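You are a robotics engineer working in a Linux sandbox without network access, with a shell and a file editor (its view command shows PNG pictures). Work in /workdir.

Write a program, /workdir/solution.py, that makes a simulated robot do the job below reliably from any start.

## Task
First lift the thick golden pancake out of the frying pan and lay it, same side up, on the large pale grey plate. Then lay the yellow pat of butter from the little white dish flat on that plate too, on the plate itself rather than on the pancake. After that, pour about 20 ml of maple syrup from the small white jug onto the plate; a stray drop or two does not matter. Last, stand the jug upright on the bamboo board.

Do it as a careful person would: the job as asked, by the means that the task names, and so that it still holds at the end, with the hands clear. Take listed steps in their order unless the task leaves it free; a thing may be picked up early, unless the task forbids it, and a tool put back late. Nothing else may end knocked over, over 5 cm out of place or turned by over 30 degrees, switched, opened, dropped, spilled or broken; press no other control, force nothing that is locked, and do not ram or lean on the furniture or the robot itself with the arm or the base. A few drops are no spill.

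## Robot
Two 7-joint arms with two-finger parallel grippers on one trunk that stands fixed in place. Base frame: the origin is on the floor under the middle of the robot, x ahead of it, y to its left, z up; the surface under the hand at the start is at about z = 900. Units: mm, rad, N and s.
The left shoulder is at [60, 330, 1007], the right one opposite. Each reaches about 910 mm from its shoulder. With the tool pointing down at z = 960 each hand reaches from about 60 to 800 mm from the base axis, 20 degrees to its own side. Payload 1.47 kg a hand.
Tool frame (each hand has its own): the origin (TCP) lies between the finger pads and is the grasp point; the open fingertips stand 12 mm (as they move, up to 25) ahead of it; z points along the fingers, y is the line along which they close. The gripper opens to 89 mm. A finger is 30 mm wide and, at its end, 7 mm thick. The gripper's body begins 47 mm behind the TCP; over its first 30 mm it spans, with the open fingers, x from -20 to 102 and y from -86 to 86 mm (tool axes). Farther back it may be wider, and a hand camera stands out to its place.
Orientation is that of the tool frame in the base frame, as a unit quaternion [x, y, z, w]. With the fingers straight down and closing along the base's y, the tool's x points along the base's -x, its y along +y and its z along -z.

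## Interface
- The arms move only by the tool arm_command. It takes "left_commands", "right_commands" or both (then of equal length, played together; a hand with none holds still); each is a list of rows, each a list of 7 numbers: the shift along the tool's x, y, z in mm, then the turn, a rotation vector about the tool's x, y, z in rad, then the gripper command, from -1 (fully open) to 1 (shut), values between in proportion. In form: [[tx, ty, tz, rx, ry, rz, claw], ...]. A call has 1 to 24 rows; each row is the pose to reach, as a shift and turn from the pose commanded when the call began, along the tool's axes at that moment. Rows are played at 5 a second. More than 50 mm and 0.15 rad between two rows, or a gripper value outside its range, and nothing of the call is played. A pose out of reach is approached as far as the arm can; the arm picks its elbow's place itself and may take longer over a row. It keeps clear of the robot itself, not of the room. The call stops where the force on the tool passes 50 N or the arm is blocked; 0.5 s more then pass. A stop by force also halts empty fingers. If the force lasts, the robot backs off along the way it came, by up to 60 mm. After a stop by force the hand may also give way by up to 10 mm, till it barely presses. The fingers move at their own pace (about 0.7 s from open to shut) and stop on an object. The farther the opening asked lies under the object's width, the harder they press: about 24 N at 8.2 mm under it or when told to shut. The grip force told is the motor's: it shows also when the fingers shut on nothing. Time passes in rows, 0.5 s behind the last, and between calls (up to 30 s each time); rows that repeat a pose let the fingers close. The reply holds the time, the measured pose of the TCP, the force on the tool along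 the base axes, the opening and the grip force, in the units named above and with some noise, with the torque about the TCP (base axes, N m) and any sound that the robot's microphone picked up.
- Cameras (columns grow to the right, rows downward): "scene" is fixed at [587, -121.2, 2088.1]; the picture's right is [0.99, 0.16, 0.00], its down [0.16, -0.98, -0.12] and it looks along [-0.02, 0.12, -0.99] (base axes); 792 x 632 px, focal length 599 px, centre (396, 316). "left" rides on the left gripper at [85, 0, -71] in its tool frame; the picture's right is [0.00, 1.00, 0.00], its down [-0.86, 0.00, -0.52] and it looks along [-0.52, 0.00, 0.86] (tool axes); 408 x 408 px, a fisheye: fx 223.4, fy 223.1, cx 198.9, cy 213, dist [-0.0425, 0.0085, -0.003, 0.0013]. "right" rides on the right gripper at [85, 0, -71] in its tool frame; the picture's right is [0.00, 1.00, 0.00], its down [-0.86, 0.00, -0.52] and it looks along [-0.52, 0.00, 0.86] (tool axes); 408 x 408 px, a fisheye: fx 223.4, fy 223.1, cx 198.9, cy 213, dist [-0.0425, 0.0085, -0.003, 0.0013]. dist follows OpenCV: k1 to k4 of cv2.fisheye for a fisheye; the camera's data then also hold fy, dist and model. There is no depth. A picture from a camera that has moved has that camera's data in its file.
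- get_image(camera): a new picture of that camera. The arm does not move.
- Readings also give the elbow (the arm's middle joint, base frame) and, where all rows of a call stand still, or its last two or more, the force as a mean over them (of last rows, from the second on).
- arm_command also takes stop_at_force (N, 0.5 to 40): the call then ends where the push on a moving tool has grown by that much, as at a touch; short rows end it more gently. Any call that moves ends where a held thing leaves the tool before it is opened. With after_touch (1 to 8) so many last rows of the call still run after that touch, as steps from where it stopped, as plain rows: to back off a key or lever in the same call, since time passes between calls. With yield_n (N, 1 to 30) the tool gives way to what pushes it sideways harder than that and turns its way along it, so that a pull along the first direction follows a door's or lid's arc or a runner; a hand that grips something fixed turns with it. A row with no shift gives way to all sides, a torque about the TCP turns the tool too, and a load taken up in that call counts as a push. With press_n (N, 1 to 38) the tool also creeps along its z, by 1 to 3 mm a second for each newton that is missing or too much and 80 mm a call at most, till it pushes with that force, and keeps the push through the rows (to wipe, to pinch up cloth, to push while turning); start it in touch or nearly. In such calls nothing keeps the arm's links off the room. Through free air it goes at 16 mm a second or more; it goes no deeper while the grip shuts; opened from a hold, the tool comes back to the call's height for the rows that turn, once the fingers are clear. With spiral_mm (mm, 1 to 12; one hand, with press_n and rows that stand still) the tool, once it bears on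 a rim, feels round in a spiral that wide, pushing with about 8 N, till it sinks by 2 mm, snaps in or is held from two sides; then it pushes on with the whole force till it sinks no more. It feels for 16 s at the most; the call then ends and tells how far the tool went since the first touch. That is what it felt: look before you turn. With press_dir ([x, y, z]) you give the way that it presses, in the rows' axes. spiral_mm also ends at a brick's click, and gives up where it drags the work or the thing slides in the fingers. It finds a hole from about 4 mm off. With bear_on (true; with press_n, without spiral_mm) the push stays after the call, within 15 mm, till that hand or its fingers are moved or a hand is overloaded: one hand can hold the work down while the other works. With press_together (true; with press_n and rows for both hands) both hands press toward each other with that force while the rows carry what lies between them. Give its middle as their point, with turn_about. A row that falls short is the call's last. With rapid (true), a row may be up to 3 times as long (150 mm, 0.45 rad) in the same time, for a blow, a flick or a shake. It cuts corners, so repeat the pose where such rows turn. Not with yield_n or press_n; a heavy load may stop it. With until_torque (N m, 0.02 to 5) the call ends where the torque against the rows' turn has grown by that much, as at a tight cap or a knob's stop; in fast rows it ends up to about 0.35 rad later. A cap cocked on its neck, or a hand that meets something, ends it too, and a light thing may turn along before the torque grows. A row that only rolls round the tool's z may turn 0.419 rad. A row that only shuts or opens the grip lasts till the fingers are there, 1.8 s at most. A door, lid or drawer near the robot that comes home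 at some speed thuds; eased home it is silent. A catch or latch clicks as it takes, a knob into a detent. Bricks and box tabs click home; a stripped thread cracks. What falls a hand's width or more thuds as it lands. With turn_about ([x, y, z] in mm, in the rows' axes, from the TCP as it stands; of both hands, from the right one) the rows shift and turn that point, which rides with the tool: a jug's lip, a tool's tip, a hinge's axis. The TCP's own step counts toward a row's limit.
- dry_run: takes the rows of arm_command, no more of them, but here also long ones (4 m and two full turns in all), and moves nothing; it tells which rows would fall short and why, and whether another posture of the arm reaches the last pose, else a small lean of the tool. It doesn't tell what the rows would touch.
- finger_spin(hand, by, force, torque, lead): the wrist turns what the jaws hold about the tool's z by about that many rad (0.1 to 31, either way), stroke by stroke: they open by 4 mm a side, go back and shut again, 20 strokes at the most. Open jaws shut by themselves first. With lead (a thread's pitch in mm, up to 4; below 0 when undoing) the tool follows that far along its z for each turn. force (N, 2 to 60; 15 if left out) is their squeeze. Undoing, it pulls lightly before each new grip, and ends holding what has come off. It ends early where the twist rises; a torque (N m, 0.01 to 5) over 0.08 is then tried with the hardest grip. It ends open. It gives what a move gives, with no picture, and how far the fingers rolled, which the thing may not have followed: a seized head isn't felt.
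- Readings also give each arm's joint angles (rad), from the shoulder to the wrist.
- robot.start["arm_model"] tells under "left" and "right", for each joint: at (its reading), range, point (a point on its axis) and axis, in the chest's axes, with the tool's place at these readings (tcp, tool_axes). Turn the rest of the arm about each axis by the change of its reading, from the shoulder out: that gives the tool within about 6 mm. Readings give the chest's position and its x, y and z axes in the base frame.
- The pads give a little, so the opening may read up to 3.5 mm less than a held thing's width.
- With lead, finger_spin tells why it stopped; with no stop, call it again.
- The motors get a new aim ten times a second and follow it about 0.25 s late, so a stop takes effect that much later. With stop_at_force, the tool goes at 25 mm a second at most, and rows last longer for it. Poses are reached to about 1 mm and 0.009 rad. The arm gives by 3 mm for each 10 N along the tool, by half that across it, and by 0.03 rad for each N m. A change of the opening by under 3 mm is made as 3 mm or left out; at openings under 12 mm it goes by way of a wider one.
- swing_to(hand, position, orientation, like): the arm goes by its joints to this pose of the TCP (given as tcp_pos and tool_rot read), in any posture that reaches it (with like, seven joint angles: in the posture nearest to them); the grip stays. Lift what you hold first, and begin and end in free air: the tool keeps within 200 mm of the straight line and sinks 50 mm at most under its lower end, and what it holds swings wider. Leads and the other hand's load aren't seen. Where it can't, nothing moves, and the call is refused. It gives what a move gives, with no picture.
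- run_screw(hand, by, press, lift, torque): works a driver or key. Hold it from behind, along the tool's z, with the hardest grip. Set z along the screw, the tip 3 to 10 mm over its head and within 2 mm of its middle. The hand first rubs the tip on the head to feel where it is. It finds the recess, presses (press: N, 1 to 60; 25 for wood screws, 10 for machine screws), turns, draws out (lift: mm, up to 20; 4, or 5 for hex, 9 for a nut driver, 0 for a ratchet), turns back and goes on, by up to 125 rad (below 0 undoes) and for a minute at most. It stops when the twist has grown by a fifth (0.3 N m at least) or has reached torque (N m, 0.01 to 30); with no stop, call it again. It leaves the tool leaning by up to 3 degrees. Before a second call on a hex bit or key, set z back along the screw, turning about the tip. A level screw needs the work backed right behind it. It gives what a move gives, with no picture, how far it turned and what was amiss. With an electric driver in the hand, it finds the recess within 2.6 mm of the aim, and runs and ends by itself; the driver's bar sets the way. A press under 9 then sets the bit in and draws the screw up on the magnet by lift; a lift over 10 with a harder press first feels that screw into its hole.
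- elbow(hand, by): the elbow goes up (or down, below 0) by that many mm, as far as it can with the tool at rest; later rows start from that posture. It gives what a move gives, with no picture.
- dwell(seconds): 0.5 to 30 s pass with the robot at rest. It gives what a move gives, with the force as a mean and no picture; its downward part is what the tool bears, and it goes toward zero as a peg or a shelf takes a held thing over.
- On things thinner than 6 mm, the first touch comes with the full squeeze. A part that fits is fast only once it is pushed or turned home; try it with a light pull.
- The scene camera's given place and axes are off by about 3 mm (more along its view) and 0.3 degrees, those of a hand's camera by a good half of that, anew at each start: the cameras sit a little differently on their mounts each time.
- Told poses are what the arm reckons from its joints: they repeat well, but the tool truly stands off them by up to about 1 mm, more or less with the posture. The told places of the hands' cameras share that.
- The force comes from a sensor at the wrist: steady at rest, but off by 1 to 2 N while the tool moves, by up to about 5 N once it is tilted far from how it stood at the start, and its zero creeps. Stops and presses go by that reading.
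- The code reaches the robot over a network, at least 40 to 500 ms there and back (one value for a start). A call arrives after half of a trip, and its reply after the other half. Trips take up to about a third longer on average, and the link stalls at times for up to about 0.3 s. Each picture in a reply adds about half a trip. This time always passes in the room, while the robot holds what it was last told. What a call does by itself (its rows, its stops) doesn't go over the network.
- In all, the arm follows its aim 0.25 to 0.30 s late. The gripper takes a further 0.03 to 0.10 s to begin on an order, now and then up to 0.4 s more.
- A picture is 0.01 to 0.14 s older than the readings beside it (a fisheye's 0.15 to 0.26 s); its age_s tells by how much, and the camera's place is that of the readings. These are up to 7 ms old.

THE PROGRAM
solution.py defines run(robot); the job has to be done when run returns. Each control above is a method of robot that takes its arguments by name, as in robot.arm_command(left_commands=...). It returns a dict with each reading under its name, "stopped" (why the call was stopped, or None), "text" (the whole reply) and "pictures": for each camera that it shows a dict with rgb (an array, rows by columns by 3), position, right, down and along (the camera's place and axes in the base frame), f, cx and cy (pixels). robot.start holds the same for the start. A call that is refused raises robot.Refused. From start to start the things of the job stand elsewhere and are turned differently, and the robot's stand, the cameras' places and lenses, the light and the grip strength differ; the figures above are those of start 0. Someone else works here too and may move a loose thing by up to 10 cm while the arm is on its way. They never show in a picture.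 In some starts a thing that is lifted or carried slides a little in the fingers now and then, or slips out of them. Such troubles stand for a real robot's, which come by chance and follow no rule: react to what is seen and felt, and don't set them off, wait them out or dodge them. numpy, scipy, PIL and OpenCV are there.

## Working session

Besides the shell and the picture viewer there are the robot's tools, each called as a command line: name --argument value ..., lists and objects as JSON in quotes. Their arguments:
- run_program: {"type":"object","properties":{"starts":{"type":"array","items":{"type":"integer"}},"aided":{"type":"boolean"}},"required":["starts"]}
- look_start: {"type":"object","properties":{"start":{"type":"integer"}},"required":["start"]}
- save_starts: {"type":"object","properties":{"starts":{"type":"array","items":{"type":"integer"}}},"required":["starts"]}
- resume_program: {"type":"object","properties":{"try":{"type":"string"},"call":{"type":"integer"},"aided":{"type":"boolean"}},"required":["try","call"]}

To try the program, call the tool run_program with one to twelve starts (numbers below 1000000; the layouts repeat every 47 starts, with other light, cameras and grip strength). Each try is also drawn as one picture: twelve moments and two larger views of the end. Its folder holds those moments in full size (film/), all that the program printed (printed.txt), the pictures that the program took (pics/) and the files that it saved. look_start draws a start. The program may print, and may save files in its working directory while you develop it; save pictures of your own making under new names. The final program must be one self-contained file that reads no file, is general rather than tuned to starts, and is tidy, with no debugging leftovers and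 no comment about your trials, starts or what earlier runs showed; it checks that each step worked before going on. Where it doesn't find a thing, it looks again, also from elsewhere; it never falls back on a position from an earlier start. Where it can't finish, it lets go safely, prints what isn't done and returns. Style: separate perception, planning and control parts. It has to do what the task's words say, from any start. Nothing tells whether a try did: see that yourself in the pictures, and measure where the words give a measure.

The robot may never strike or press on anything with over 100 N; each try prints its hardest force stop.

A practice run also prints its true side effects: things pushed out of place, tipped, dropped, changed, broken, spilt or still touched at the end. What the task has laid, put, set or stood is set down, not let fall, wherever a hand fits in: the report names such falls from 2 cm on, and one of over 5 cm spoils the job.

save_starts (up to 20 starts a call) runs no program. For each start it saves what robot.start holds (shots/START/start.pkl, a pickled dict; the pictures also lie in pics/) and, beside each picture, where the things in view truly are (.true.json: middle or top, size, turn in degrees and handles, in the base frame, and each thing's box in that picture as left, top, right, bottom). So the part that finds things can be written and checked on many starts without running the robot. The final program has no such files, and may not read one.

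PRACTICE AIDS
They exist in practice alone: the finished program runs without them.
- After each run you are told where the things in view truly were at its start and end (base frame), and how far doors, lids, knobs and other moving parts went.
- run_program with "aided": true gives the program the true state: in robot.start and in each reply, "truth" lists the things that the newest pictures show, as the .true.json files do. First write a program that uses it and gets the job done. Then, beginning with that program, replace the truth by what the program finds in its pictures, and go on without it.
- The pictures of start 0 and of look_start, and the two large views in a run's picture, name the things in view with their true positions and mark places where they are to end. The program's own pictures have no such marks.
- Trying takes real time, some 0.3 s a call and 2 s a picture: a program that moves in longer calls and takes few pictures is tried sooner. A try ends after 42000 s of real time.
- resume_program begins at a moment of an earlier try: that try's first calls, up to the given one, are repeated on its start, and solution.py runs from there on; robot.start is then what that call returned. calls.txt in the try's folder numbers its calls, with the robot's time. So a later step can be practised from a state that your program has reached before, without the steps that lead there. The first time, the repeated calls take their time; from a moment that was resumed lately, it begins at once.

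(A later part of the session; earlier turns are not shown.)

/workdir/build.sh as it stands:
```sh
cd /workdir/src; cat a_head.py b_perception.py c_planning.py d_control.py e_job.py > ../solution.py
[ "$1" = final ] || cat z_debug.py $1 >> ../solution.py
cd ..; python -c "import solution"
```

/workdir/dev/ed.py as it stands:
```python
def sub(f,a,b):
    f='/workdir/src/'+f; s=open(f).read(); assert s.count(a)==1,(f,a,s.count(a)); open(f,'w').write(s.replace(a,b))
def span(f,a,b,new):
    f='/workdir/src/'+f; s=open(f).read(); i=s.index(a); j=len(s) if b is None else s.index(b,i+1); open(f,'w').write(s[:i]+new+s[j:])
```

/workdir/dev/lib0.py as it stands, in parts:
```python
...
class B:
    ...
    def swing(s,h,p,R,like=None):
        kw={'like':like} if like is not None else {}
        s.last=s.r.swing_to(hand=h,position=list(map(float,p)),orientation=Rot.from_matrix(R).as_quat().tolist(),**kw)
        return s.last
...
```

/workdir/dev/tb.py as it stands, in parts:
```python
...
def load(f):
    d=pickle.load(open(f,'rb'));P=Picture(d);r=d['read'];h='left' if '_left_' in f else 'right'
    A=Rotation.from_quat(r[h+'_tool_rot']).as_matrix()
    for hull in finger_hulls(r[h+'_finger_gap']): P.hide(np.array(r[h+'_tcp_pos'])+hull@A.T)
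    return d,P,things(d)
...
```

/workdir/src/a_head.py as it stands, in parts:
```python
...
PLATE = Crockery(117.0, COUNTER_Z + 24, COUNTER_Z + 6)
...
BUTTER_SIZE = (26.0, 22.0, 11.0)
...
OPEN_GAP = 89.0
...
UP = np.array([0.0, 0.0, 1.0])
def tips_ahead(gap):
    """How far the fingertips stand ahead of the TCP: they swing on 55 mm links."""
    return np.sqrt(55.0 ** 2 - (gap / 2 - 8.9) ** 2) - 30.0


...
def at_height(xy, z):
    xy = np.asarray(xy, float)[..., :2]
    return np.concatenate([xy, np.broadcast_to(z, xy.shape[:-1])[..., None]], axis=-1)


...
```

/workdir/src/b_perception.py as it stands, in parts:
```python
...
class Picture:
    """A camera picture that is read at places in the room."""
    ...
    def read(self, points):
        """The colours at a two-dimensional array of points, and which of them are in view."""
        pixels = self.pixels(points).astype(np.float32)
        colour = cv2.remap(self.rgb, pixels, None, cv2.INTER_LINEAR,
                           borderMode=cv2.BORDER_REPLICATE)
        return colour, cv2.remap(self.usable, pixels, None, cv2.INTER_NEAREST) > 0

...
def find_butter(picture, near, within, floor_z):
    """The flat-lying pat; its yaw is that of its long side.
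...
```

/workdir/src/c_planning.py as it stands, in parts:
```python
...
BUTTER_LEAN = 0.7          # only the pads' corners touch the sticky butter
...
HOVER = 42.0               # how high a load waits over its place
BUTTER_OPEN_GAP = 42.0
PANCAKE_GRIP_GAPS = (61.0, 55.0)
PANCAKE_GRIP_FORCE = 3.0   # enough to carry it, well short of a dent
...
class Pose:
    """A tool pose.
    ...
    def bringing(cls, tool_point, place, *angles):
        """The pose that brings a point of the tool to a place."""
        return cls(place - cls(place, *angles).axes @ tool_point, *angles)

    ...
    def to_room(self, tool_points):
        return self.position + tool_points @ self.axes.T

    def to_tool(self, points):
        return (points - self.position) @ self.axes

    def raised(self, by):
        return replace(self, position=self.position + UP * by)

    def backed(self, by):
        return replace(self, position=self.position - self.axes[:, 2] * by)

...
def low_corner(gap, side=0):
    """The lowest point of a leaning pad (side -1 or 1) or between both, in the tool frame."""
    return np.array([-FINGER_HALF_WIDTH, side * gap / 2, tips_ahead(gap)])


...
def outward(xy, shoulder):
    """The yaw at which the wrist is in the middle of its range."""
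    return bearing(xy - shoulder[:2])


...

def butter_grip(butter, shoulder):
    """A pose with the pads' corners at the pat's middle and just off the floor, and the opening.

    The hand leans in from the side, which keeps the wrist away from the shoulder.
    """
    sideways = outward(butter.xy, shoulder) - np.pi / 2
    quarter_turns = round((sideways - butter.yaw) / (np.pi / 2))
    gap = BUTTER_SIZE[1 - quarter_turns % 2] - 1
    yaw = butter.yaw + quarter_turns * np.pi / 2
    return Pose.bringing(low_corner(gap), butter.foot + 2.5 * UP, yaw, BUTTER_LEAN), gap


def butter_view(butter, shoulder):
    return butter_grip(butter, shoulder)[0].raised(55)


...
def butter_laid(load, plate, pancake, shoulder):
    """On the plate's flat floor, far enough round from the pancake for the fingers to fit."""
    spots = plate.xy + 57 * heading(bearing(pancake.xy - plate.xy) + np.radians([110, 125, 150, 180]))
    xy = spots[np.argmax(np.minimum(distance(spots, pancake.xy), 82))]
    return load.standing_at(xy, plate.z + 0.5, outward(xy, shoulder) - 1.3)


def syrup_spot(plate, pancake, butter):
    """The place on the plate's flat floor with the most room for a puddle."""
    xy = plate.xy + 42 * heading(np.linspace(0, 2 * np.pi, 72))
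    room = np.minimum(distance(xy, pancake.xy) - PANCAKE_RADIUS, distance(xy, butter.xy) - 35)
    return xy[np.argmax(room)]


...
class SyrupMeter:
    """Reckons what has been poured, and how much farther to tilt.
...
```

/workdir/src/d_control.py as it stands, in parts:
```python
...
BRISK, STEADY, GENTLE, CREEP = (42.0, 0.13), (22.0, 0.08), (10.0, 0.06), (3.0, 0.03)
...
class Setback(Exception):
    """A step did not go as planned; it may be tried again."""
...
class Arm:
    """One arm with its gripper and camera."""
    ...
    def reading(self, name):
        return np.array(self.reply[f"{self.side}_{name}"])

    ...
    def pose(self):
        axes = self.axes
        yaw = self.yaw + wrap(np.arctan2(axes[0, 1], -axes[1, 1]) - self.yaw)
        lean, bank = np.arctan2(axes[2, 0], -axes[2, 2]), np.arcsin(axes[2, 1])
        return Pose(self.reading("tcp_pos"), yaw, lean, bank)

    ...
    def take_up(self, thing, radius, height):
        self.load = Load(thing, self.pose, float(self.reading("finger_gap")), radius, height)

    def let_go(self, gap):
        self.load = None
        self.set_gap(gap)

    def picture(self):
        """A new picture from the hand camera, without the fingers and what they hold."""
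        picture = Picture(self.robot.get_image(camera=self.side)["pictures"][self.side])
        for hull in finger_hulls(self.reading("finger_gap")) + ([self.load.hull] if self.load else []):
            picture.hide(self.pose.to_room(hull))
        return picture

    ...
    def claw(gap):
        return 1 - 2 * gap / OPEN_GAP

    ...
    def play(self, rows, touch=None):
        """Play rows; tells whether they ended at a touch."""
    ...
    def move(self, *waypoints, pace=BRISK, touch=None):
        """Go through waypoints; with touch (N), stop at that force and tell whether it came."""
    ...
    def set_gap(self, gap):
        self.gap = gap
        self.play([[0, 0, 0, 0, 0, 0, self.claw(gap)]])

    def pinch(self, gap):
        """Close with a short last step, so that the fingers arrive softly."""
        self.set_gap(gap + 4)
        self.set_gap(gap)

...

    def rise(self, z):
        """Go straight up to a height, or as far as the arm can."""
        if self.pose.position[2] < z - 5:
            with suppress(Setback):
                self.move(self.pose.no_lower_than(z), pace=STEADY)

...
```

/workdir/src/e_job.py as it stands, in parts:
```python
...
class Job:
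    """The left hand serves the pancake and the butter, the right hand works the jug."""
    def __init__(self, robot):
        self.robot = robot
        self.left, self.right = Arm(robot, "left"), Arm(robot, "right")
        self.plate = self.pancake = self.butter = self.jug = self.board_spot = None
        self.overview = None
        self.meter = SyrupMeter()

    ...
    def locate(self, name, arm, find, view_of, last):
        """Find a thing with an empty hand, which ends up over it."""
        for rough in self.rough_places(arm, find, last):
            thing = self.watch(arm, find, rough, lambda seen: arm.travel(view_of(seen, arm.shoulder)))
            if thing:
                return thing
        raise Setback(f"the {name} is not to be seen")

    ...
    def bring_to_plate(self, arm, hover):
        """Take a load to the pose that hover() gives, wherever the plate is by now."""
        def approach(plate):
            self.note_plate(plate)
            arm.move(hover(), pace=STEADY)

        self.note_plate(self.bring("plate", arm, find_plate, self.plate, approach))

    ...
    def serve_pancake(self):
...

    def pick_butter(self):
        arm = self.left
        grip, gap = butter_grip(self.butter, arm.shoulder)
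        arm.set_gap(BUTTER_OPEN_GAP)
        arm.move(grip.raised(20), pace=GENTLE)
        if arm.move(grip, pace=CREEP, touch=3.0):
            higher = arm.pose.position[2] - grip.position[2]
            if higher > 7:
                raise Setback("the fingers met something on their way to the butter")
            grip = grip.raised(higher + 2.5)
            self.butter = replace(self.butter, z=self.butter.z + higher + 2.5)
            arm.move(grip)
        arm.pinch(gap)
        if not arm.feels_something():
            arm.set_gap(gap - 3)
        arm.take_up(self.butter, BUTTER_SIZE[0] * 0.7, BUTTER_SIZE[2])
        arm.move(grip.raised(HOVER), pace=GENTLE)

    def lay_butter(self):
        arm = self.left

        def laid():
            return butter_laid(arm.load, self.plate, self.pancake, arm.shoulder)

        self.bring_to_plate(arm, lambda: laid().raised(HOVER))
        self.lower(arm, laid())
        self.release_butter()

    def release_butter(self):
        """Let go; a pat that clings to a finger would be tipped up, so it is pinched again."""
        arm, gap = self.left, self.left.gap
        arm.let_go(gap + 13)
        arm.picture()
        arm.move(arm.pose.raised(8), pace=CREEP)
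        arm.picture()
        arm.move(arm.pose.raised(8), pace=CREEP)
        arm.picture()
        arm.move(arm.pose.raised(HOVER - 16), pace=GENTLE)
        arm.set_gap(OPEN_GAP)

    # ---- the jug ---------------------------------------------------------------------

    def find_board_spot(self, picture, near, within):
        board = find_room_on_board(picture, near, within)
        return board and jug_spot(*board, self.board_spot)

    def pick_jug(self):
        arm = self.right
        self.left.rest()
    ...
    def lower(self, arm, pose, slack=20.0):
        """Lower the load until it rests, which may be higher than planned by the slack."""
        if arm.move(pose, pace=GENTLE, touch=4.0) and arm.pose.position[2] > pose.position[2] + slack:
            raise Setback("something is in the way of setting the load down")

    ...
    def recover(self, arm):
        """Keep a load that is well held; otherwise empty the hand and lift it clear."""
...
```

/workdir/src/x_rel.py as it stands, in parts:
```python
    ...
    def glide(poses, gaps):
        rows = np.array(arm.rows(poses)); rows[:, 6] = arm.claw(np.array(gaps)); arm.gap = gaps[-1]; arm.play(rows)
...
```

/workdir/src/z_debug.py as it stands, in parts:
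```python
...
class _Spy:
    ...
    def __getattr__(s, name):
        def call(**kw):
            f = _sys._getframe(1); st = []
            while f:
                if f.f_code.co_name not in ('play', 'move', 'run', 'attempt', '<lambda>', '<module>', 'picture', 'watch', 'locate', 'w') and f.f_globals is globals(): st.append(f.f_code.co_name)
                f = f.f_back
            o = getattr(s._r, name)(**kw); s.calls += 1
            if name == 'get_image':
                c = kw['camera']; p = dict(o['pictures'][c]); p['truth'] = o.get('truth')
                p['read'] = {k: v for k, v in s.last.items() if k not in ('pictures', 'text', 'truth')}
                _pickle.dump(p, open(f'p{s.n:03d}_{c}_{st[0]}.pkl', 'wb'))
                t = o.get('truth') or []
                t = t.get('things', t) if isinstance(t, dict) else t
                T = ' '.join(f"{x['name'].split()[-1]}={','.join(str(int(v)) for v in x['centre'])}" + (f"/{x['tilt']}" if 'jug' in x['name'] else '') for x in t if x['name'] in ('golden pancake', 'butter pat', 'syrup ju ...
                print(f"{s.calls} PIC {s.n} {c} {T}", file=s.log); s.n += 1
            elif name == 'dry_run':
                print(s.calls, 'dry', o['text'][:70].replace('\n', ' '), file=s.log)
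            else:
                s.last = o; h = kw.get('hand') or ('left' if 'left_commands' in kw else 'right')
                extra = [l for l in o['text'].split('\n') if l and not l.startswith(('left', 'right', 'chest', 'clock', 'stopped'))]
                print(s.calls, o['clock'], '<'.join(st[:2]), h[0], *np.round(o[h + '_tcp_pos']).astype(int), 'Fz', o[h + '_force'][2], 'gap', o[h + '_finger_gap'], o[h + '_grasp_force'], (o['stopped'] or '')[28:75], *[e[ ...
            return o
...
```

View /tmp/m.png

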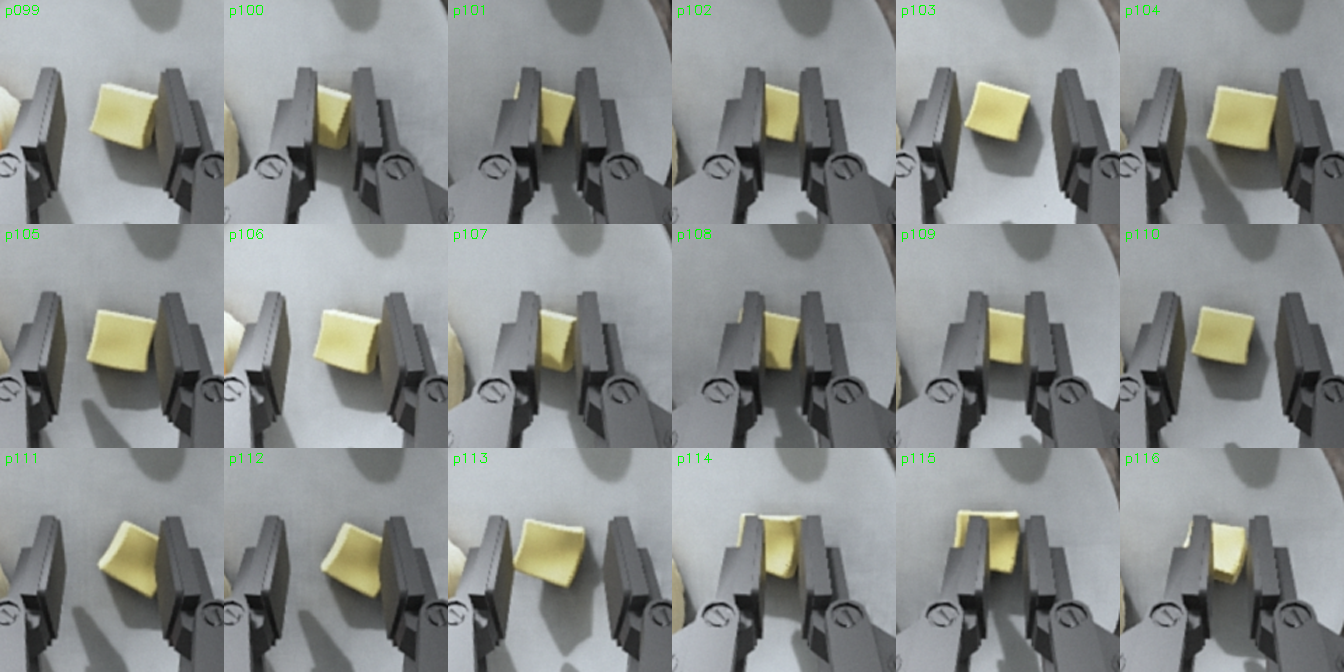

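```bash
cd /workdir; cat > /tmp/t7.py <<'EOF'
import sys,glob,pickle,numpy as np
sys.path.insert(0,'/workdir'); import solution as S
rows=[]
for f in sorted(glob.glob('/workdir/runs/03[09]_*/p*.pkl')+glob.glob('/workdir/runs/04[01]_*/p*.pkl')):
    p=pickle.load(open(f,'rb')); r=p['read']
    if 'left' not in f or not 33<r['left_finger_gap']<44 or r['left_tcp_pos'][2]>944: continue
    t=p['truth']; t=t.get('things',t) if isinstance(t,dict) else t
    b=[x for x in t if x['name']=='butter pat']
    if not b or b[0]['centre'][2]>913: continue
    class R:
        def get_image(s,camera): return {'pictures':{'left':p}}
    a=S.Arm.__new__(S.Arm); a.robot=R(); a.side='left'; a.reply=r; a.yaw=-1.7; a.load=None
    y=a.pose.to_tool(np.array(b[0]['centre']))[1]
    out=[]
    for pic in (a.picture(),S.Picture(p)):
        s=S.find_butter(pic,a.pose.position,25,906.)
        out+=[a.pose.to_tool(s.foot)[1] if s else np.nan, max(S.find_butter.q or [0])]
    rows.append((y,*out))
    if '/03' in f: print(f.split('/')[-2],r['left_finger_gap'],*np.round(rows[-1],2))
R=np.array(rows); st=np.abs(R[:,0])>4.5
for m in (st,~st):
    print(m.sum(),'none',np.isnan(R[m][:,[1,3]]).sum(0),'err',np.nanmax(np.abs(R[m][:,[1,3]]-R[m][:,:1]),0),'q',np.percentile(R[m][:,[2,4]],[0,10,50],axis=0).T)
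EOF
python /tmp/t7.py
```

```text
030_start0 42.0 -6.28 -6.79 0.73 -7.83 0.86
030_start0 42.3 -1.74 -3.03 0.88 -3.03 0.88
030_start25 42.0 -0.83 0.13 0.64 0.13 0.64
030_start26 42.4 -0.29 -0.02 0.84 -0.02 0.84
030_start28 41.8 -5.46 -5.53 0.87 -5.65 0.88
030_start28 42.1 -0.8 -0.94 0.88 -0.94 0.88
030_start29 42.0 -9.2 -6.43 0.83 -6.47 0.83
030_start29 42.0 -2.31 0.55 0.83 0.55 0.83
030_start30 42.0 -0.13 0.52 0.86 0.52 0.86
030_start31 42.5 -0.3 -0.41 0.86 -0.41 0.86
030_start32 41.7 -10.21 -7.06 0.54 -10.14 0.87
030_start32 42.0 -10.21 -8.04 0.53 -10.34 0.86
030_start32 41.7 -10.11 -7.06 0.53 -10.14 0.88
030_start33 41.5 2.55 0.92 0.8 0.92 0.8
030_start34 42.1 0.12 -3.71 0.71 -3.71 0.71
039_start2 38.0 -6.2 -5.14 0.52 -7.24 0.88
039_start25 38.4 -3.97 -3.07 0.77 -2.6 0.84
039_start25 35.1 -3.95 -2.4 0.85 -2.37 0.87
039_start25 33.6 0.45 1.44 0.86 1.47 0.86
039_start27 38.4 -0.66 -0.33 0.95 -0.33 0.95
039_start27 38.1 -0.44 -0.1 0.95 -0.1 0.95
039_start27 34.7 -6.48 -3.02 0.6 -5.53 0.86
039_start3 37.9 -0.07 -0.5 0.93 -0.5 0.93
039_start3 37.9 6.25 5.12 0.51 6.35 0.94
039_start3 37.9 5.04 5.38 0.58 5.47 0.94
039_start32 37.6 -5.75 -4.29 0.4 -7.59 0.78
039_start32 34.3 -7.3 -4.65 0.41 -6.75 0.79
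039_start32 37.6 -0.58 -0.92 0.84 -0.92 0.84
039_start7 38.4 -5.04 -4.8 0.53 -8.29 0.9
039_start7 34.4 5.98 3.47 0.92 3.85 0.93
105 none [0 0] err [3.4597085  3.25172529] q [[0.4   0.53  0.61 ]
 [0.74  0.784 0.9  ]]
132 none [0 0] err [3.8371924 3.8371924] q [[0.64 0.8  0.85]
 [0.64 0.81 0.86]]
```

```bash
cd /workdir; cat > /tmp/t8.py <<'EOF'
import sys,glob,pickle,numpy as np
sys.path.insert(0,'/workdir'); import solution as S
H=[];N=[]
for f in sorted(glob.glob('/workdir/runs/03[09]_*/p*.pkl')+glob.glob('/workdir/runs/02[012]_*/p*.pkl')):
    if 'left' not in f: continue
    p=pickle.load(open(f,'rb')); r=p['read']
    if not 18<r['left_finger_gap']<44 or not 975<r['left_tcp_pos'][2]<990: continue
    t=p['truth']; t=t.get('things',t) if isinstance(t,dict) else t
    b=[x for x in t if x['name']=='butter pat']
    if not b: continue
    a=S.Arm.__new__(S.Arm); a.side='left'; a.reply=r; a.yaw=-1.7; a.load=None
    c=a.pose.to_room(S.low_corner(25))
    s=S.find_butter(S.Picture(p),c,15,c[2]-2.5); q=max(S.find_butter.q or [0])
    s=S.find_butter(S.Picture(p),c,15,c[2]-2.5-42); q2=max(S.find_butter.q or [0])
    (H if b[0]['centre'][2]>940 else N).append((q,q2))
for X in (H,N): print(len(X),np.sort(np.array(X),axis=0).T[:,[0,1,2,len(X)//2,-3,-2,-1]])
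EOF
python /tmp/t8.py
```

```text
96 [[0.52 0.53 0.59 0.7  0.82 0.85 0.86]
 [0.26 0.28 0.31 0.42 0.49 0.52 0.52]]
19 [[0.13 0.15 0.18 0.45 0.51 0.51 0.52]
 [0.11 0.2  0.35 0.85 0.94 0.94 0.96]]
```

```bash
cd /workdir; cat > /tmp/e3.py <<'EOF'
import sys; sys.path.insert(0,'/workdir/dev')
from ed import *
span('d_control.py','''    def pinch(self, gap):''','''    def rise(self''','''    def glide(self, poses, gaps):
        """Go through poses, a row each, with an opening for each."""
        rows = np.array(self.rows(poses))
        rows[:, 6] = self.claw(gaps)
        self.gap = gaps[-1]
        self.play([*rows, rows[-1]])

    def sweep_gap(self, gap):
        """Change the opening while the hand makes up for the fingertips' swing."""
        gaps = np.linspace(self.gap, gap, 1 + max(1, int(abs(gap - self.gap) / 5)))[1:]
        self.glide([self.pose.backed(swing) for swing in tips_ahead(gaps) - tips_ahead(self.gap)], gaps)

''')
sub('d_control.py','''    def picture(self):
        """A new picture from the hand camera, without the fingers and what they hold."""
        picture = Picture(self.robot.get_image(camera=self.side)["pictures"][self.side])
''','''    def whole_picture(self):
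        return Picture(self.robot.get_image(camera=self.side)["pictures"][self.side])

    def picture(self):
        """A new picture from the hand camera, without the fingers and what they hold."""
        picture = self.whole_picture()
''')
sub('c_planning.py','''BUTTER_OPEN_GAP = 42.0
''','''BUTTER_OPEN_GAP, BUTTER_PEEL_GAP = 42.0, 14.0
BUTTER_SQUEEZE = 1.3       # about 1 N
''')
span('c_planning.py','''def butter_grip(''','''def butter_view''','''def butter_grip(butter, shoulder):
    """A pose with the pads' corners at the middle of the pat's sides, and the width between them.

    The hand leans in from the side, which keeps the wrist away from the shoulder.
    """
    sideways = outward(butter.xy, shoulder) - np.pi / 2
    quarter_turns = round((sideways - butter.yaw) / (np.pi / 2))
    width = BUTTER_SIZE[1 - quarter_turns % 2]
    yaw = butter.yaw + quarter_turns * np.pi / 2
    return Pose.bringing(low_corner(width), butter.foot + 4.5 * UP, yaw, BUTTER_LEAN), width


''')
sub('c_planning.py','''def syrup_spot(''','''def butter_peel(grip, gap, side):
    """Moves (poses and openings) that free a pat which was let go but clings to one side's pad.

    The hand banks, puts the other fingertip on top of the pat, and holds it down with that
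    while it banks back and so lifts the clinging pad away.
    """
    def about(side, place, gaps, banks):
        gaps, banks = np.broadcast_arrays(gaps, banks)
        return [Pose.bringing(low_corner(gap, side), place, grip.yaw, grip.lean, bank)
                for gap, bank in zip(gaps, banks)], gaps

    top = PLATE.floor_z + BUTTER_SIZE[2]
    pad = at_height(grip.to_room(low_corner(gap, side)), top - 6)
    bank = -side * np.arcsin(6.5 / BUTTER_PEEL_GAP)
    banking = about(side, pad, BUTTER_OPEN_GAP, np.linspace(0, bank, 10))
    closing = about(side, pad, np.linspace(BUTTER_OPEN_GAP, BUTTER_PEEL_GAP, 11), bank)
    fingertip = at_height(closing[0][-1].to_room(low_corner(BUTTER_PEEL_GAP, -side)), top - 0.5)
    peeling = about(-side, fingertip, BUTTER_PEEL_GAP, np.linspace(bank, 0.15 * side, 12))
    return banking, closing, peeling


def syrup_spot(''')
span('e_job.py','''    def pick_butter(self):''','''    # ---- the jug''','''    def pick_butter(self):
        arm = self.left
        grip, width = butter_grip(self.butter, arm.shoulder)
        arm.set_gap(BUTTER_OPEN_GAP)
        arm.move(grip.raised(20), pace=GENTLE)
        if arm.move(grip, pace=CREEP, touch=3.0) and arm.pose.position[2] > grip.position[2] + 3:
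            raise Setback("the fingers met something on their way to the butter")
        self.butter_grips += 1
        arm.set_gap(width - BUTTER_SQUEEZE * self.butter_grips)
        arm.take_up(self.butter, BUTTER_SIZE[0] * 0.7, BUTTER_SIZE[2])
        arm.move(grip.raised(HOVER), pace=GENTLE)

    def lay_butter(self):
        arm = self.left

        def laid():
            return butter_laid(arm.load, self.plate, self.pancake, arm.shoulder)

        self.bring_to_plate(arm, lambda: laid().raised(HOVER))
        if not find_butter(arm.whole_picture(), arm.pose.position, 20, self.plate.z + HOVER):
            arm.load = None
            raise Setback("the butter is not in the fingers")
        self.lower(arm, laid())
        self.release_butter()

    def release_butter(self):
        """Let go, and peel the pat off if it has gone along with one of the fingers."""
        arm, grip, gap = self.left, self.left.pose, self.left.gap
        arm.let_go(BUTTER_OPEN_GAP)
        butter = find_butter(arm.whole_picture(), grip.position, 25, self.plate.z)
        dragged = grip.to_tool(butter.foot)[1] if butter else 0.0
        if abs(dragged) > 4:
            for poses, gaps in butter_peel(grip, gap, np.sign(dragged)):
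                arm.glide(poses, gaps)
        arm.move(arm.pose.raised(10), grip.raised(HOVER), pace=GENTLE)
        arm.set_gap(OPEN_GAP)

''')
sub('e_job.py','''        self.meter = SyrupMeter()''','''        self.butter_grips = 0   # each new grip is a little firmer
        self.meter = SyrupMeter()''')
sub('z_debug.py',"'picture', 'watch'","'picture', 'whole_picture', 'watch'")
EOF
python /tmp/e3.py
cat > /workdir/src/x_butter.py <<'EOF'
def see(arm):
    o = arm.robot.get_image(camera='left'); t = o.get('truth'); t = t.get('things', t) if isinstance(t, dict) else t
    b = [x for x in t if x['name'] == 'butter pat']
    if not b: return '-'
    b = np.array(b[0]['centre'])
    return f'{arm.pose.to_tool(b)[1]:.1f}/{b[2] - 912:.0f}'
_r = Job.release_butter
def _rel(self):
    arm = self.left; out = [f"gap {arm.gap:.1f} {arm.reading('finger_gap')} F{arm.reading('grasp_force')}"]; n = arm.robot.calls
    _r(self); print(*out, 'peeled' if arm.robot.calls - n > 5 else 'free', see(arm))
Job.release_butter = _rel
def _run(self):
    self.serve_pancake()
    for k in range(4):
        try:
            self.butter = self.locate("butter", self.left, self.find_butter_or_dish, butter_view, self.butter)
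            self.pick_butter(); self.lay_butter(); self.butter_grips = 0
            self.butter = replace(self.butter, xy=self.left.pose.position[:2], z=self.plate.z, yaw=self.left.pose.yaw)
        except Setback as s:
            print(s); self.recover(self.left)
Job.run = _run
EOF
bash /workdir/build.sh x_butter.py
```

```text
(no output)
```

run_program --starts '[7,25,27,32,2,0]' --aided true

```text
start 7: the program ran to its end; ended at 174 s after 115 calls; force stops 0; side effects: none; picture: runs/044_start7/film.png
truly, at the start (base frame, mm): golden pancake middle [799.0, 309.0, 960.0]; serving plate middle [402.0, 60.0, 912.0], turned -88.0 degrees; butter pat middle [420.0, 300.0, 914.0]; syrup jug middle [393.0, -293.0, 940.0], turned -151.0 degrees; bamboo board top [712.0, -210.0, 918.0], turned -90.0 degrees; butter dish middle [420.0, 300.0, 910.0], turned -90.0 degrees
truly, at the end (base frame, mm): golden pancake middle [445.0, 78.0, 922.0]; serving plate middle [402.0, 60.0, 912.0], turned -88.0 degrees; butter pat middle [361.0, 97.0, 912.0]; syrup jug middle [393.0, -293.0, 940.0], turned -151.0 degrees; bamboo board top [712.0, -210.0, 918.0], turned -90.0 degrees; butter dish middle [420.0, 300.0, 910.0], turned -90.0 degrees; front right knob middle [627.0, 315.0, 916.0], turned to 0.0 degrees (shut 0.0, open 160.0); back right knob middle [627.0, 395.0, 916.0], turned to 0.0 degrees (shut 0.0, open 160.0); small dark pancake middle [642.0, -578.0, 929.0]
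truly, parts that move: oven mode dial turns from 0 (shut) to 270 (open) degrees: 0 at the start, 0 to 0 on the way, 0 at the end; back left knob turns from 0 (shut) to 160 (open) degrees: 0 at the start, 0 to 0 on the way, 0 at the end; front left knob turns from 0 (shut) to 160 (open) degrees: 0 at the start, 0 to 0 on the way, 0 at the end; back right knob turns from 0 (shut) to 160 (open) degrees: 0 at the start, 0 to 0 on the way, 0 at the end; oven temperature dial turns from 0 (shut) to 260 (open) degrees: 0 at the start, 0 to 0 on the way, 0 at the end; front right knob turns from 0 (shut) to 160 (open) degrees: 0 at the start, 0 to 0 on the way, 0 at the end; top kitchen unit drawer slides from 0 (shut) to 475 (open) mm: 0 at the start, 0 to 0 on the way, 0 at the end; second kitchen unit drawer slides from 0 (shut) to 475 (open) mm: 0 at the start, 0 to 0 on the way, 0 at the end
gap 24.7 24.8 F0.7 peeled 2.5/0
gap 24.7 24.8 F0.7 peeled -2.5/0
gap 24.7 24.8 F0.6 free -0.7/0
gap 24.7 24.5 F1.0 free 0.1/0

start 25: the program ran to its end; ended at 148 s after 109 calls; force stops 0; side effects: none; picture: runs/044_start25/film.png
truly, at the start (base frame, mm): golden pancake middle [799.0, 359.0, 960.0]; serving plate middle [440.0, 150.0, 912.0], turned -90.0 degrees; butter pat middle [420.0, 350.0, 914.0]; syrup jug middle [499.0, -152.0, 940.0], turned 29.0 degrees; bamboo board top [712.0, -160.0, 918.0], turned -90.0 degrees; butter dish middle [420.0, 350.0, 910.0], turned -90.0 degrees; oven temperature dial middle [287.0, 315.0, 806.0], turned to 0.0 degrees (shut 0.0, open 260.0); front right knob middle [627.0, 365.0, 916.0], turned to 0.0 degrees (shut 0.0, open 160.0); top kitchen unit drawer middle [547.0, -92.0, 778.0], slid to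 0.0 (shut 0.0, open 475.0); bamboo board middle [712.0, -160.0, 909.0], turned -90.0 degrees
truly, at the end (base frame, mm): golden pancake middle [484.0, 167.0, 923.0]; serving plate middle [440.0, 150.0, 912.0], turned -90.0 degrees; butter pat middle [397.0, 191.0, 912.0]; syrup jug middle [499.0, -152.0, 940.0], turned 29.0 degrees; bamboo board top [712.0, -160.0, 918.0], turned -90.0 degrees; butter dish middle [420.0, 350.0, 910.0], turned -90.0 degrees; oven temperature dial middle [287.0, 315.0, 806.0], turned to 0.0 degrees (shut 0.0, open 260.0); front right knob middle [627.0, 365.0, 916.0], turned to 0.0 degrees (shut 0.0, open 160.0); back right knob middle [627.0, 445.0, 916.0], turned to 0.0 degrees (shut 0.0, open 160.0); back left knob middle [627.0, 525.0, 916.0], turned to 0.0 degrees (shut 0.0, open 160.0); small dark pancake middle [642.0, -528.0, 929.0]
truly, parts that move: oven temperature dial turns from 0 (shut) to 260 (open) degrees: 0 at the start, 0 to 0 on the way, 0 at the end; front right knob turns from 0 (shut) to 160 (open) degrees: 0 at the start, 0 to 0 on the way, 0 at the end; top kitchen unit drawer slides from 0 (shut) to 475 (open) mm: 0 at the start, 0 to 0 on the way, 0 at the end; oven mode dial turns from 0 (shut) to 270 (open) degrees: 0 at the start, 0 to 0 on the way, 0 at the end; back left knob turns from 0 (shut) to 160 (open) degrees: 0 at the start, 0 to 0 on the way, 0 at the end; back right knob turns from 0 (shut) to 160 (open) degrees: 0 at the start, 0 to 0 on the way, 0 at the end; front left knob turns from 0 (shut) to 160 (open) degrees: 0 at the start, 0 to 0 on the way, 0 at the end
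gap 24.7 25.2 F0.6 free -0.9/0
gap 24.7 24.9 F0.8 free -1.0/0
gap 24.7 25.2 F0.1 free -0.6/0
gap 24.7 24.9 F1.1 free -0.9/0

start 27: the program ran to its end; ended at 142 s after 108 calls; force stops 0; side effects: none; picture: runs/044_start27/film.png
truly, at the start (base frame, mm): golden pancake middle [799.0, 309.0, 960.0]; serving plate middle [440.0, 100.0, 912.0], turned -90.0 degrees; butter pat middle [420.0, 300.0, 914.0]; syrup jug middle [385.0, -125.0, 940.0], turned -24.0 degrees; bamboo board top [712.0, -210.0, 918.0], turned -90.0 degrees; butter dish middle [420.0, 300.0, 910.0], turned -90.0 degrees
truly, at the end (base frame, mm): golden pancake middle [481.0, 115.0, 922.0]; serving plate middle [440.0, 100.0, 912.0], turned -90.0 degrees; butter pat middle [399.0, 141.0, 912.0]; syrup jug middle [385.0, -125.0, 940.0], turned -24.0 degrees; bamboo board top [712.0, -210.0, 918.0], turned -90.0 degrees; butter dish middle [420.0, 300.0, 910.0], turned -90.0 degrees; oven temperature dial middle [287.0, 265.0, 806.0], turned to 0.0 degrees (shut 0.0, open 260.0); front right knob middle [627.0, 315.0, 916.0], turned to 0.0 degrees (shut 0.0, open 160.0); back right knob middle [627.0, 395.0, 916.0], turned to 0.0 degrees (shut 0.0, open 160.0); back left knob middle [627.0, 475.0, 916.0], turned to 0.0 degrees (shut 0.0, open 160.0); small dark pancake middle [642.0, -578.0, 929.0]
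truly, parts that move: oven mode dial turns from 0 (shut) to 270 (open) degrees: 0 at the start, 0 to 0 on the way, 0 at the end; back left knob turns from 0 (shut) to 160 (open) degrees: 0 at the start, 0 to 0 on the way, 0 at the end; front left knob turns from 0 (shut) to 160 (open) degrees: 0 at the start, 0 to 0 on the way, 0 at the end; back right knob turns from 0 (shut) to 160 (open) degrees: 0 at the start, 0 to 0 on the way, 0 at the end; oven temperature dial turns from 0 (shut) to 260 (open) degrees: 0 at the start, 0 to 0 on the way, 0 at the end; front right knob turns from 0 (shut) to 160 (open) degrees: 0 at the start, 0 to 0 on the way, 0 at the end; top kitchen unit drawer slides from 0 (shut) to 475 (open) mm: 0 at the start, 0 to 0 on the way, 0 at the end; second kitchen unit drawer slides from 0 (shut) to 475 (open) mm: 0 at the start, 0 to 0 on the way, 0 at the end
gap 24.7 24.8 F0.5 free -0.9/0
gap 24.7 24.8 F0.3 free -0.5/0
gap 24.7 24.8 F1.1 free 0.4/0
gap 24.7 25.1 F0.5 free -0.4/0

start 32: the program ran to its end; ended at 165 s after 118 calls; force stops 0; side effects: none; picture: runs/044_start32/film.png
truly, at the start (base frame, mm): golden pancake middle [749.0, 409.0, 960.0]; serving plate middle [390.0, 200.0, 912.0], turned -90.0 degrees; butter pat middle [370.0, 400.0, 914.0]; syrup jug middle [376.0, 28.0, 940.0], turned -165.0 degrees; bamboo board top [662.0, -110.0, 918.0], turned -90.0 degrees; butter dish middle [370.0, 400.0, 910.0], turned -90.0 degrees; back right knob middle [577.0, 495.0, 916.0], turned to 0.0 degrees (shut 0.0, open 160.0); front right knob middle [577.0, 415.0, 916.0], turned to 0.0 degrees (shut 0.0, open 160.0); back left knob middle [577.0, 575.0, 916.0], turned to 0.0 degrees (shut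 0.0, open 160.0); front left knob middle [577.0, 655.0, 916.0], turned to 0.0 degrees (shut 0.0, open 160.0); bamboo board middle [662.0, -110.0, 909.0], turned -90.0 degrees; fork middle [650.0, -152.0, 929.0], turned -2.0 degrees; spoon middle [650.0, -195.0, 927.0], turned 1.0 degrees
truly, at the end (base frame, mm): golden pancake middle [433.0, 217.0, 922.0]; serving plate middle [390.0, 200.0, 912.0], turned -90.0 degrees; butter pat middle [351.0, 239.0, 912.0]; syrup jug middle [376.0, 28.0, 940.0], turned -165.0 degrees; bamboo board top [662.0, -110.0, 918.0], turned -90.0 degrees; butter dish middle [370.0, 400.0, 910.0], turned -90.0 degrees; front right knob middle [577.0, 415.0, 916.0], turned to 0.0 degrees (shut 0.0, open 160.0); back right knob middle [577.0, 495.0, 916.0], turned to 0.0 degrees (shut 0.0, open 160.0); small dark pancake middle [592.0, -478.0, 929.0]; back left knob middle [577.0, 575.0, 916.0], turned to 0.0 degrees (shut 0.0, open 160.0)
truly, parts that move: back right knob turns from 0 (shut) to 160 (open) degrees: 0 at the start, 0 to 0 on the way, 0 at the end; front right knob turns from 0 (shut) to 160 (open) degrees: 0 at the start, 0 to 0 on the way, 0 at the end; back left knob turns from 0 (shut) to 160 (open) degrees: 0 at the start, 0 to 0 on the way, 0 at the end; front left knob turns from 0 (shut) to 160 (open) degrees: 0 at the start, 0 to 0 on the way, 0 at the end; oven temperature dial turns from 0 (shut) to 260 (open) degrees: 0 at the start, 0 to 0 on the way, 0 at the end; oven mode dial turns from 0 (shut) to 270 (open) degrees: 0 at the start, 0 to 0 on the way, 0 at the end
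gap 24.7 25.2 F0.6 free -0.7/0
gap 24.7 25.2 F1.2 peeled 0.0/0
gap 24.7 24.5 F0.6 peeled 1.5/0
gap 24.7 24.8 F0.8 peeled -1.4/0

start 2: the program ran to its end; ended at 201 s after 121 calls; force stops 0; side effects: none; picture: runs/044_start2/film.png
truly, at the start (base frame, mm): golden pancake middle [749.0, 359.0, 960.0]; serving plate middle [350.0, 107.0, 912.0], turned 177.0 degrees; butter pat middle [370.0, 350.0, 914.0]; syrup jug middle [318.0, -138.0, 940.0], turned 47.0 degrees; bamboo board top [662.0, -160.0, 918.0], turned -90.0 degrees; butter dish middle [370.0, 350.0, 910.0], turned -90.0 degrees; bamboo board middle [662.0, -160.0, 909.0], turned -90.0 degrees; fork middle [650.0, -202.0, 929.0], turned -2.0 degrees; spoon middle [650.0, -245.0, 927.0], turned 1.0 degrees; top kitchen unit drawer middle [497.0, -92.0, 778.0], slid to 0.0 (shut 0.0, open 475.0); front right knob middle [577.0, 365.0, 916.0], turned to 0.0 degrees (shut 0.0, open 160.0)
truly, at the end (base frame, mm): golden pancake middle [393.0, 126.0, 922.0]; serving plate middle [350.0, 107.0, 912.0], turned 178.0 degrees; butter pat middle [310.0, 144.0, 912.0]; syrup jug middle [318.0, -138.0, 940.0], turned 47.0 degrees; bamboo board top [662.0, -160.0, 918.0], turned -90.0 degrees; oven temperature dial middle [237.0, 315.0, 806.0], turned to 0.0 degrees (shut 0.0, open 260.0); front right knob middle [577.0, 365.0, 916.0], turned to 0.0 degrees (shut 0.0, open 160.0); top kitchen unit drawer middle [497.0, -92.0, 778.0], slid to 0.0 (shut 0.0, open 475.0); small dark pancake middle [592.0, -528.0, 929.0]; back right knob middle [577.0, 445.0, 916.0], turned to 0.0 degrees (shut 0.0, open 160.0)
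truly, parts that move: top kitchen unit drawer slides from 0 (shut) to 475 (open) mm: 0 at the start, 0 to 0 on the way, 0 at the end; front right knob turns from 0 (shut) to 160 (open) degrees: 0 at the start, 0 to 0 on the way, 0 at the end; back left knob turns from 0 (shut) to 160 (open) degrees: 0 at the start, 0 to 0 on the way, 0 at the end; back right knob turns from 0 (shut) to 160 (open) degrees: 0 at the start, 0 to 0 on the way, 0 at the end; front left knob turns from 0 (shut) to 160 (open) degrees: 0 at the start, 0 to 0 on the way, 0 at the end; oven mode dial turns from 0 (shut) to 270 (open) degrees: 0 at the start, 0 to 0 on the way, 0 at the end; oven temperature dial turns from 0 (shut) to 260 (open) degrees: 0 at the start, 0 to 0 on the way, 0 at the end
gap 24.7 25.1 F1.2 peeled 2.1/0
gap 24.7 25.1 F0.7 peeled -1.4/0
gap 24.7 25.1 F0.9 peeled 0.6/0
gap 24.7 24.7 F0.9 peeled -1.9/0

start 0: the program ran to its end; ended at 120 s after 112 calls; force stops 0; side effects: none; picture: runs/044_start0/film.png
truly, at the start (base frame, mm): golden pancake middle [749.0, 359.0, 960.0]; serving plate middle [374.0, 162.0, 912.0], turned 180.0 degrees; butter pat middle [370.0, 350.0, 914.0]; syrup jug middle [439.0, -214.0, 940.0], turned -90.0 degrees; bamboo board top [662.0, -160.0, 918.0], turned -90.0 degrees; bamboo board middle [662.0, -160.0, 909.0], turned -90.0 degrees; top kitchen unit drawer middle [497.0, -92.0, 778.0], slid to 0.0 (shut 0.0, open 475.0); fork middle [650.0, -202.0, 929.0], turned -2.0 degrees; butter dish middle [370.0, 350.0, 910.0], turned -90.0 degrees; spoon middle [650.0, -245.0, 927.0], turned 1.0 degrees
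truly, at the end (base frame, mm): golden pancake middle [416.0, 177.0, 922.0]; serving plate middle [374.0, 162.0, 912.0], turned 180.0 degrees; butter pat middle [331.0, 201.0, 912.0]; syrup jug middle [439.0, -214.0, 940.0], turned -90.0 degrees; bamboo board top [662.0, -160.0, 918.0], turned -90.0 degrees; butter dish middle [370.0, 350.0, 910.0], turned -90.0 degrees; front right knob middle [577.0, 365.0, 916.0], turned to 0.0 degrees (shut 0.0, open 160.0); back right knob middle [577.0, 445.0, 916.0], turned to 0.0 degrees (shut 0.0, open 160.0); small dark pancake middle [592.0, -528.0, 929.0]; back left knob middle [577.0, 525.0, 916.0], turned to 0.0 degrees (shut 0.0, open 160.0)
truly, parts that move: top kitchen unit drawer slides from 0 (shut) to 475 (open) mm: 0 at the start, 0 to 0 on the way, 0 at the end; back left knob turns from 0 (shut) to 160 (open) degrees: 0 at the start, 0 to 0 on the way, 0 at the end; back right knob turns from 0 (shut) to 160 (open) degrees: 0 at the start, 0 to 0 on the way, 0 at the end; front left knob turns from 0 (shut) to 160 (open) degrees: 0 at the start, 0 to 0 on the way, 0 at the end; front right knob turns from 0 (shut) to 160 (open) degrees: 0 at the start, 0 to 0 on the way, 0 at the end; oven mode dial turns from 0 (shut) to 270 (open) degrees: 0 at the start, 0 to 0 on the way, 0 at the end; oven temperature dial turns from 0 (shut) to 260 (open) degrees: 0 at the start, 0 to 0 on the way, 0 at the end
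gap 24.7 24.9 F0.6 free 0.7/0
gap 24.7 25.2 F0.4 free -1.5/0
gap 24.7 24.9 F0.6 free 0.7/0
gap 24.7 24.9 F0.8 peeled 2.3/0
```

```bash
cd /workdir; grep -h 'find_butter.* 948 ' runs/044_*/log.txt | sed 's/.*\[\([0-9.]*\).*/\1/' | sort | tr '\n' ' '; echo
cp src/b_perception.py dev/b_perception_q.py
sed -i '/^    find_butter\.q = /d;/^    find_jug\.q = /d;/^    puddle_volume\.q = /d' src/b_perception.py
bash build.sh final; wc -l solution.py; awk 'length>104{print FNR": "length}' solution.py; python -m pyflakes solution.py 2>&1 | head; python - <<'EOF'
import re,ast
s=open('/workdir/solution.py').read(); t=ast.parse(s)
names=set()
for n in ast.walk(t):
    if isinstance(n,(ast.FunctionDef,ast.ClassDef)): names.add(n.name)
    if isinstance(n,ast.Name) and isinstance(n.ctx,ast.Store): names.add(n.id)
print([n for n in names if len(re.findall(r'\b'+n+r'\b',s))<2])
EOF
grep -n '#' solution.py | grep -v '# ===' | cut -c1-150; grep -n 'open(\|pickle\|truth\|print(' solution.py
```

```text
0.59 0.69 0.71 0.72 0.72 0.72 0.73 0.73 0.73 0.74 0.74 0.74 0.75 0.75 0.76 0.77 0.77 0.78 0.79 0.79 0.8 0.83 0.85 0.86 
1216 solution.py
551: 106
730: 105
python3.13: No module named pyflakes
[]
18:# The things and the robot
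39:PANCAKE_CRUST_RADIUS = 37.5                  # of its browned top
41:JUG_BELLY, JUG_RIM, JUG_NECK = 30.0, 25.0, 20.0   # radii; the neck's is the inner one
43:JUG_LIP = (32.5, 80.0)                       # from the jug's axis, and over its foot
44:SYRUP_DEPTH_PER_REDNESS = 7.9                # syrup this deep passes e times more red than green
89:# Perception
243:    by_chance = 24.0 / ware.radius   # the smaller a circle, the better clutter imitates it
425:# Planning
429:LOOK_DOWN_LEAN = 0.5       # the hand camera then looks straight down
430:BUTTER_LEAN = 0.7          # only the pads' corners touch the sticky butter
431:JUG_LEAN = np.radians(20)  # the palm clears the jug, and the camera stays high as it pours
432:JUG_CARRY_Z = COUNTER_Z + 85   # of its foot: over everything, even if it slides down to its neck
433:HOVER = 42.0               # how high a load waits over its place
435:BUTTER_SQUEEZE = 1.3       # about 1 N
437:PANCAKE_GRIP_FORCE = 3.0   # enough to carry it, well short of a dent
440:SYRUP_ML_PER_RAD = 130.0   # what a jug of this shape gives as it tips past its first drop
441:AFTERFLOW_ML = 2.4         # still on its way when the puddle is looked at
443:TILT_STEPS = np.radians([0.8, 3.0])   # the least and the most between two looks
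706:# Control
709:# The longest shift and turn of one row.
713:TRAVEL_Z = COUNTER_Z + 130   # an empty hand's TCP passes over everything at this height
866:# The job
870:NEARBY = 130.0   # how far from its last known place a thing is looked for
882:        self.butter_grips = 0   # each new grip is a little firmer
885:    # ---- looking ---------------------------------------------------------------------
957:    # ---- the pancake -----------------------------------------------------------------
997:    # ---- the butter ------------------------------------------------------------------
1061:    # ---- the jug ---------------------------------------------------------------------
1112:            arm.wait(FLOW_SECONDS)   # the last drop falls on the plate
1155:    # ---- letting go, and trying again ------------------------------------------------
1114:        print(f"Poured about {meter.poured:.0f} ml of syrup.")
1193:                print(f"Could not {name} at this attempt: {setback}")
1212:        print("Not done: " + "; ".join(step[0] for step in steps) if steps else "All done.")
```

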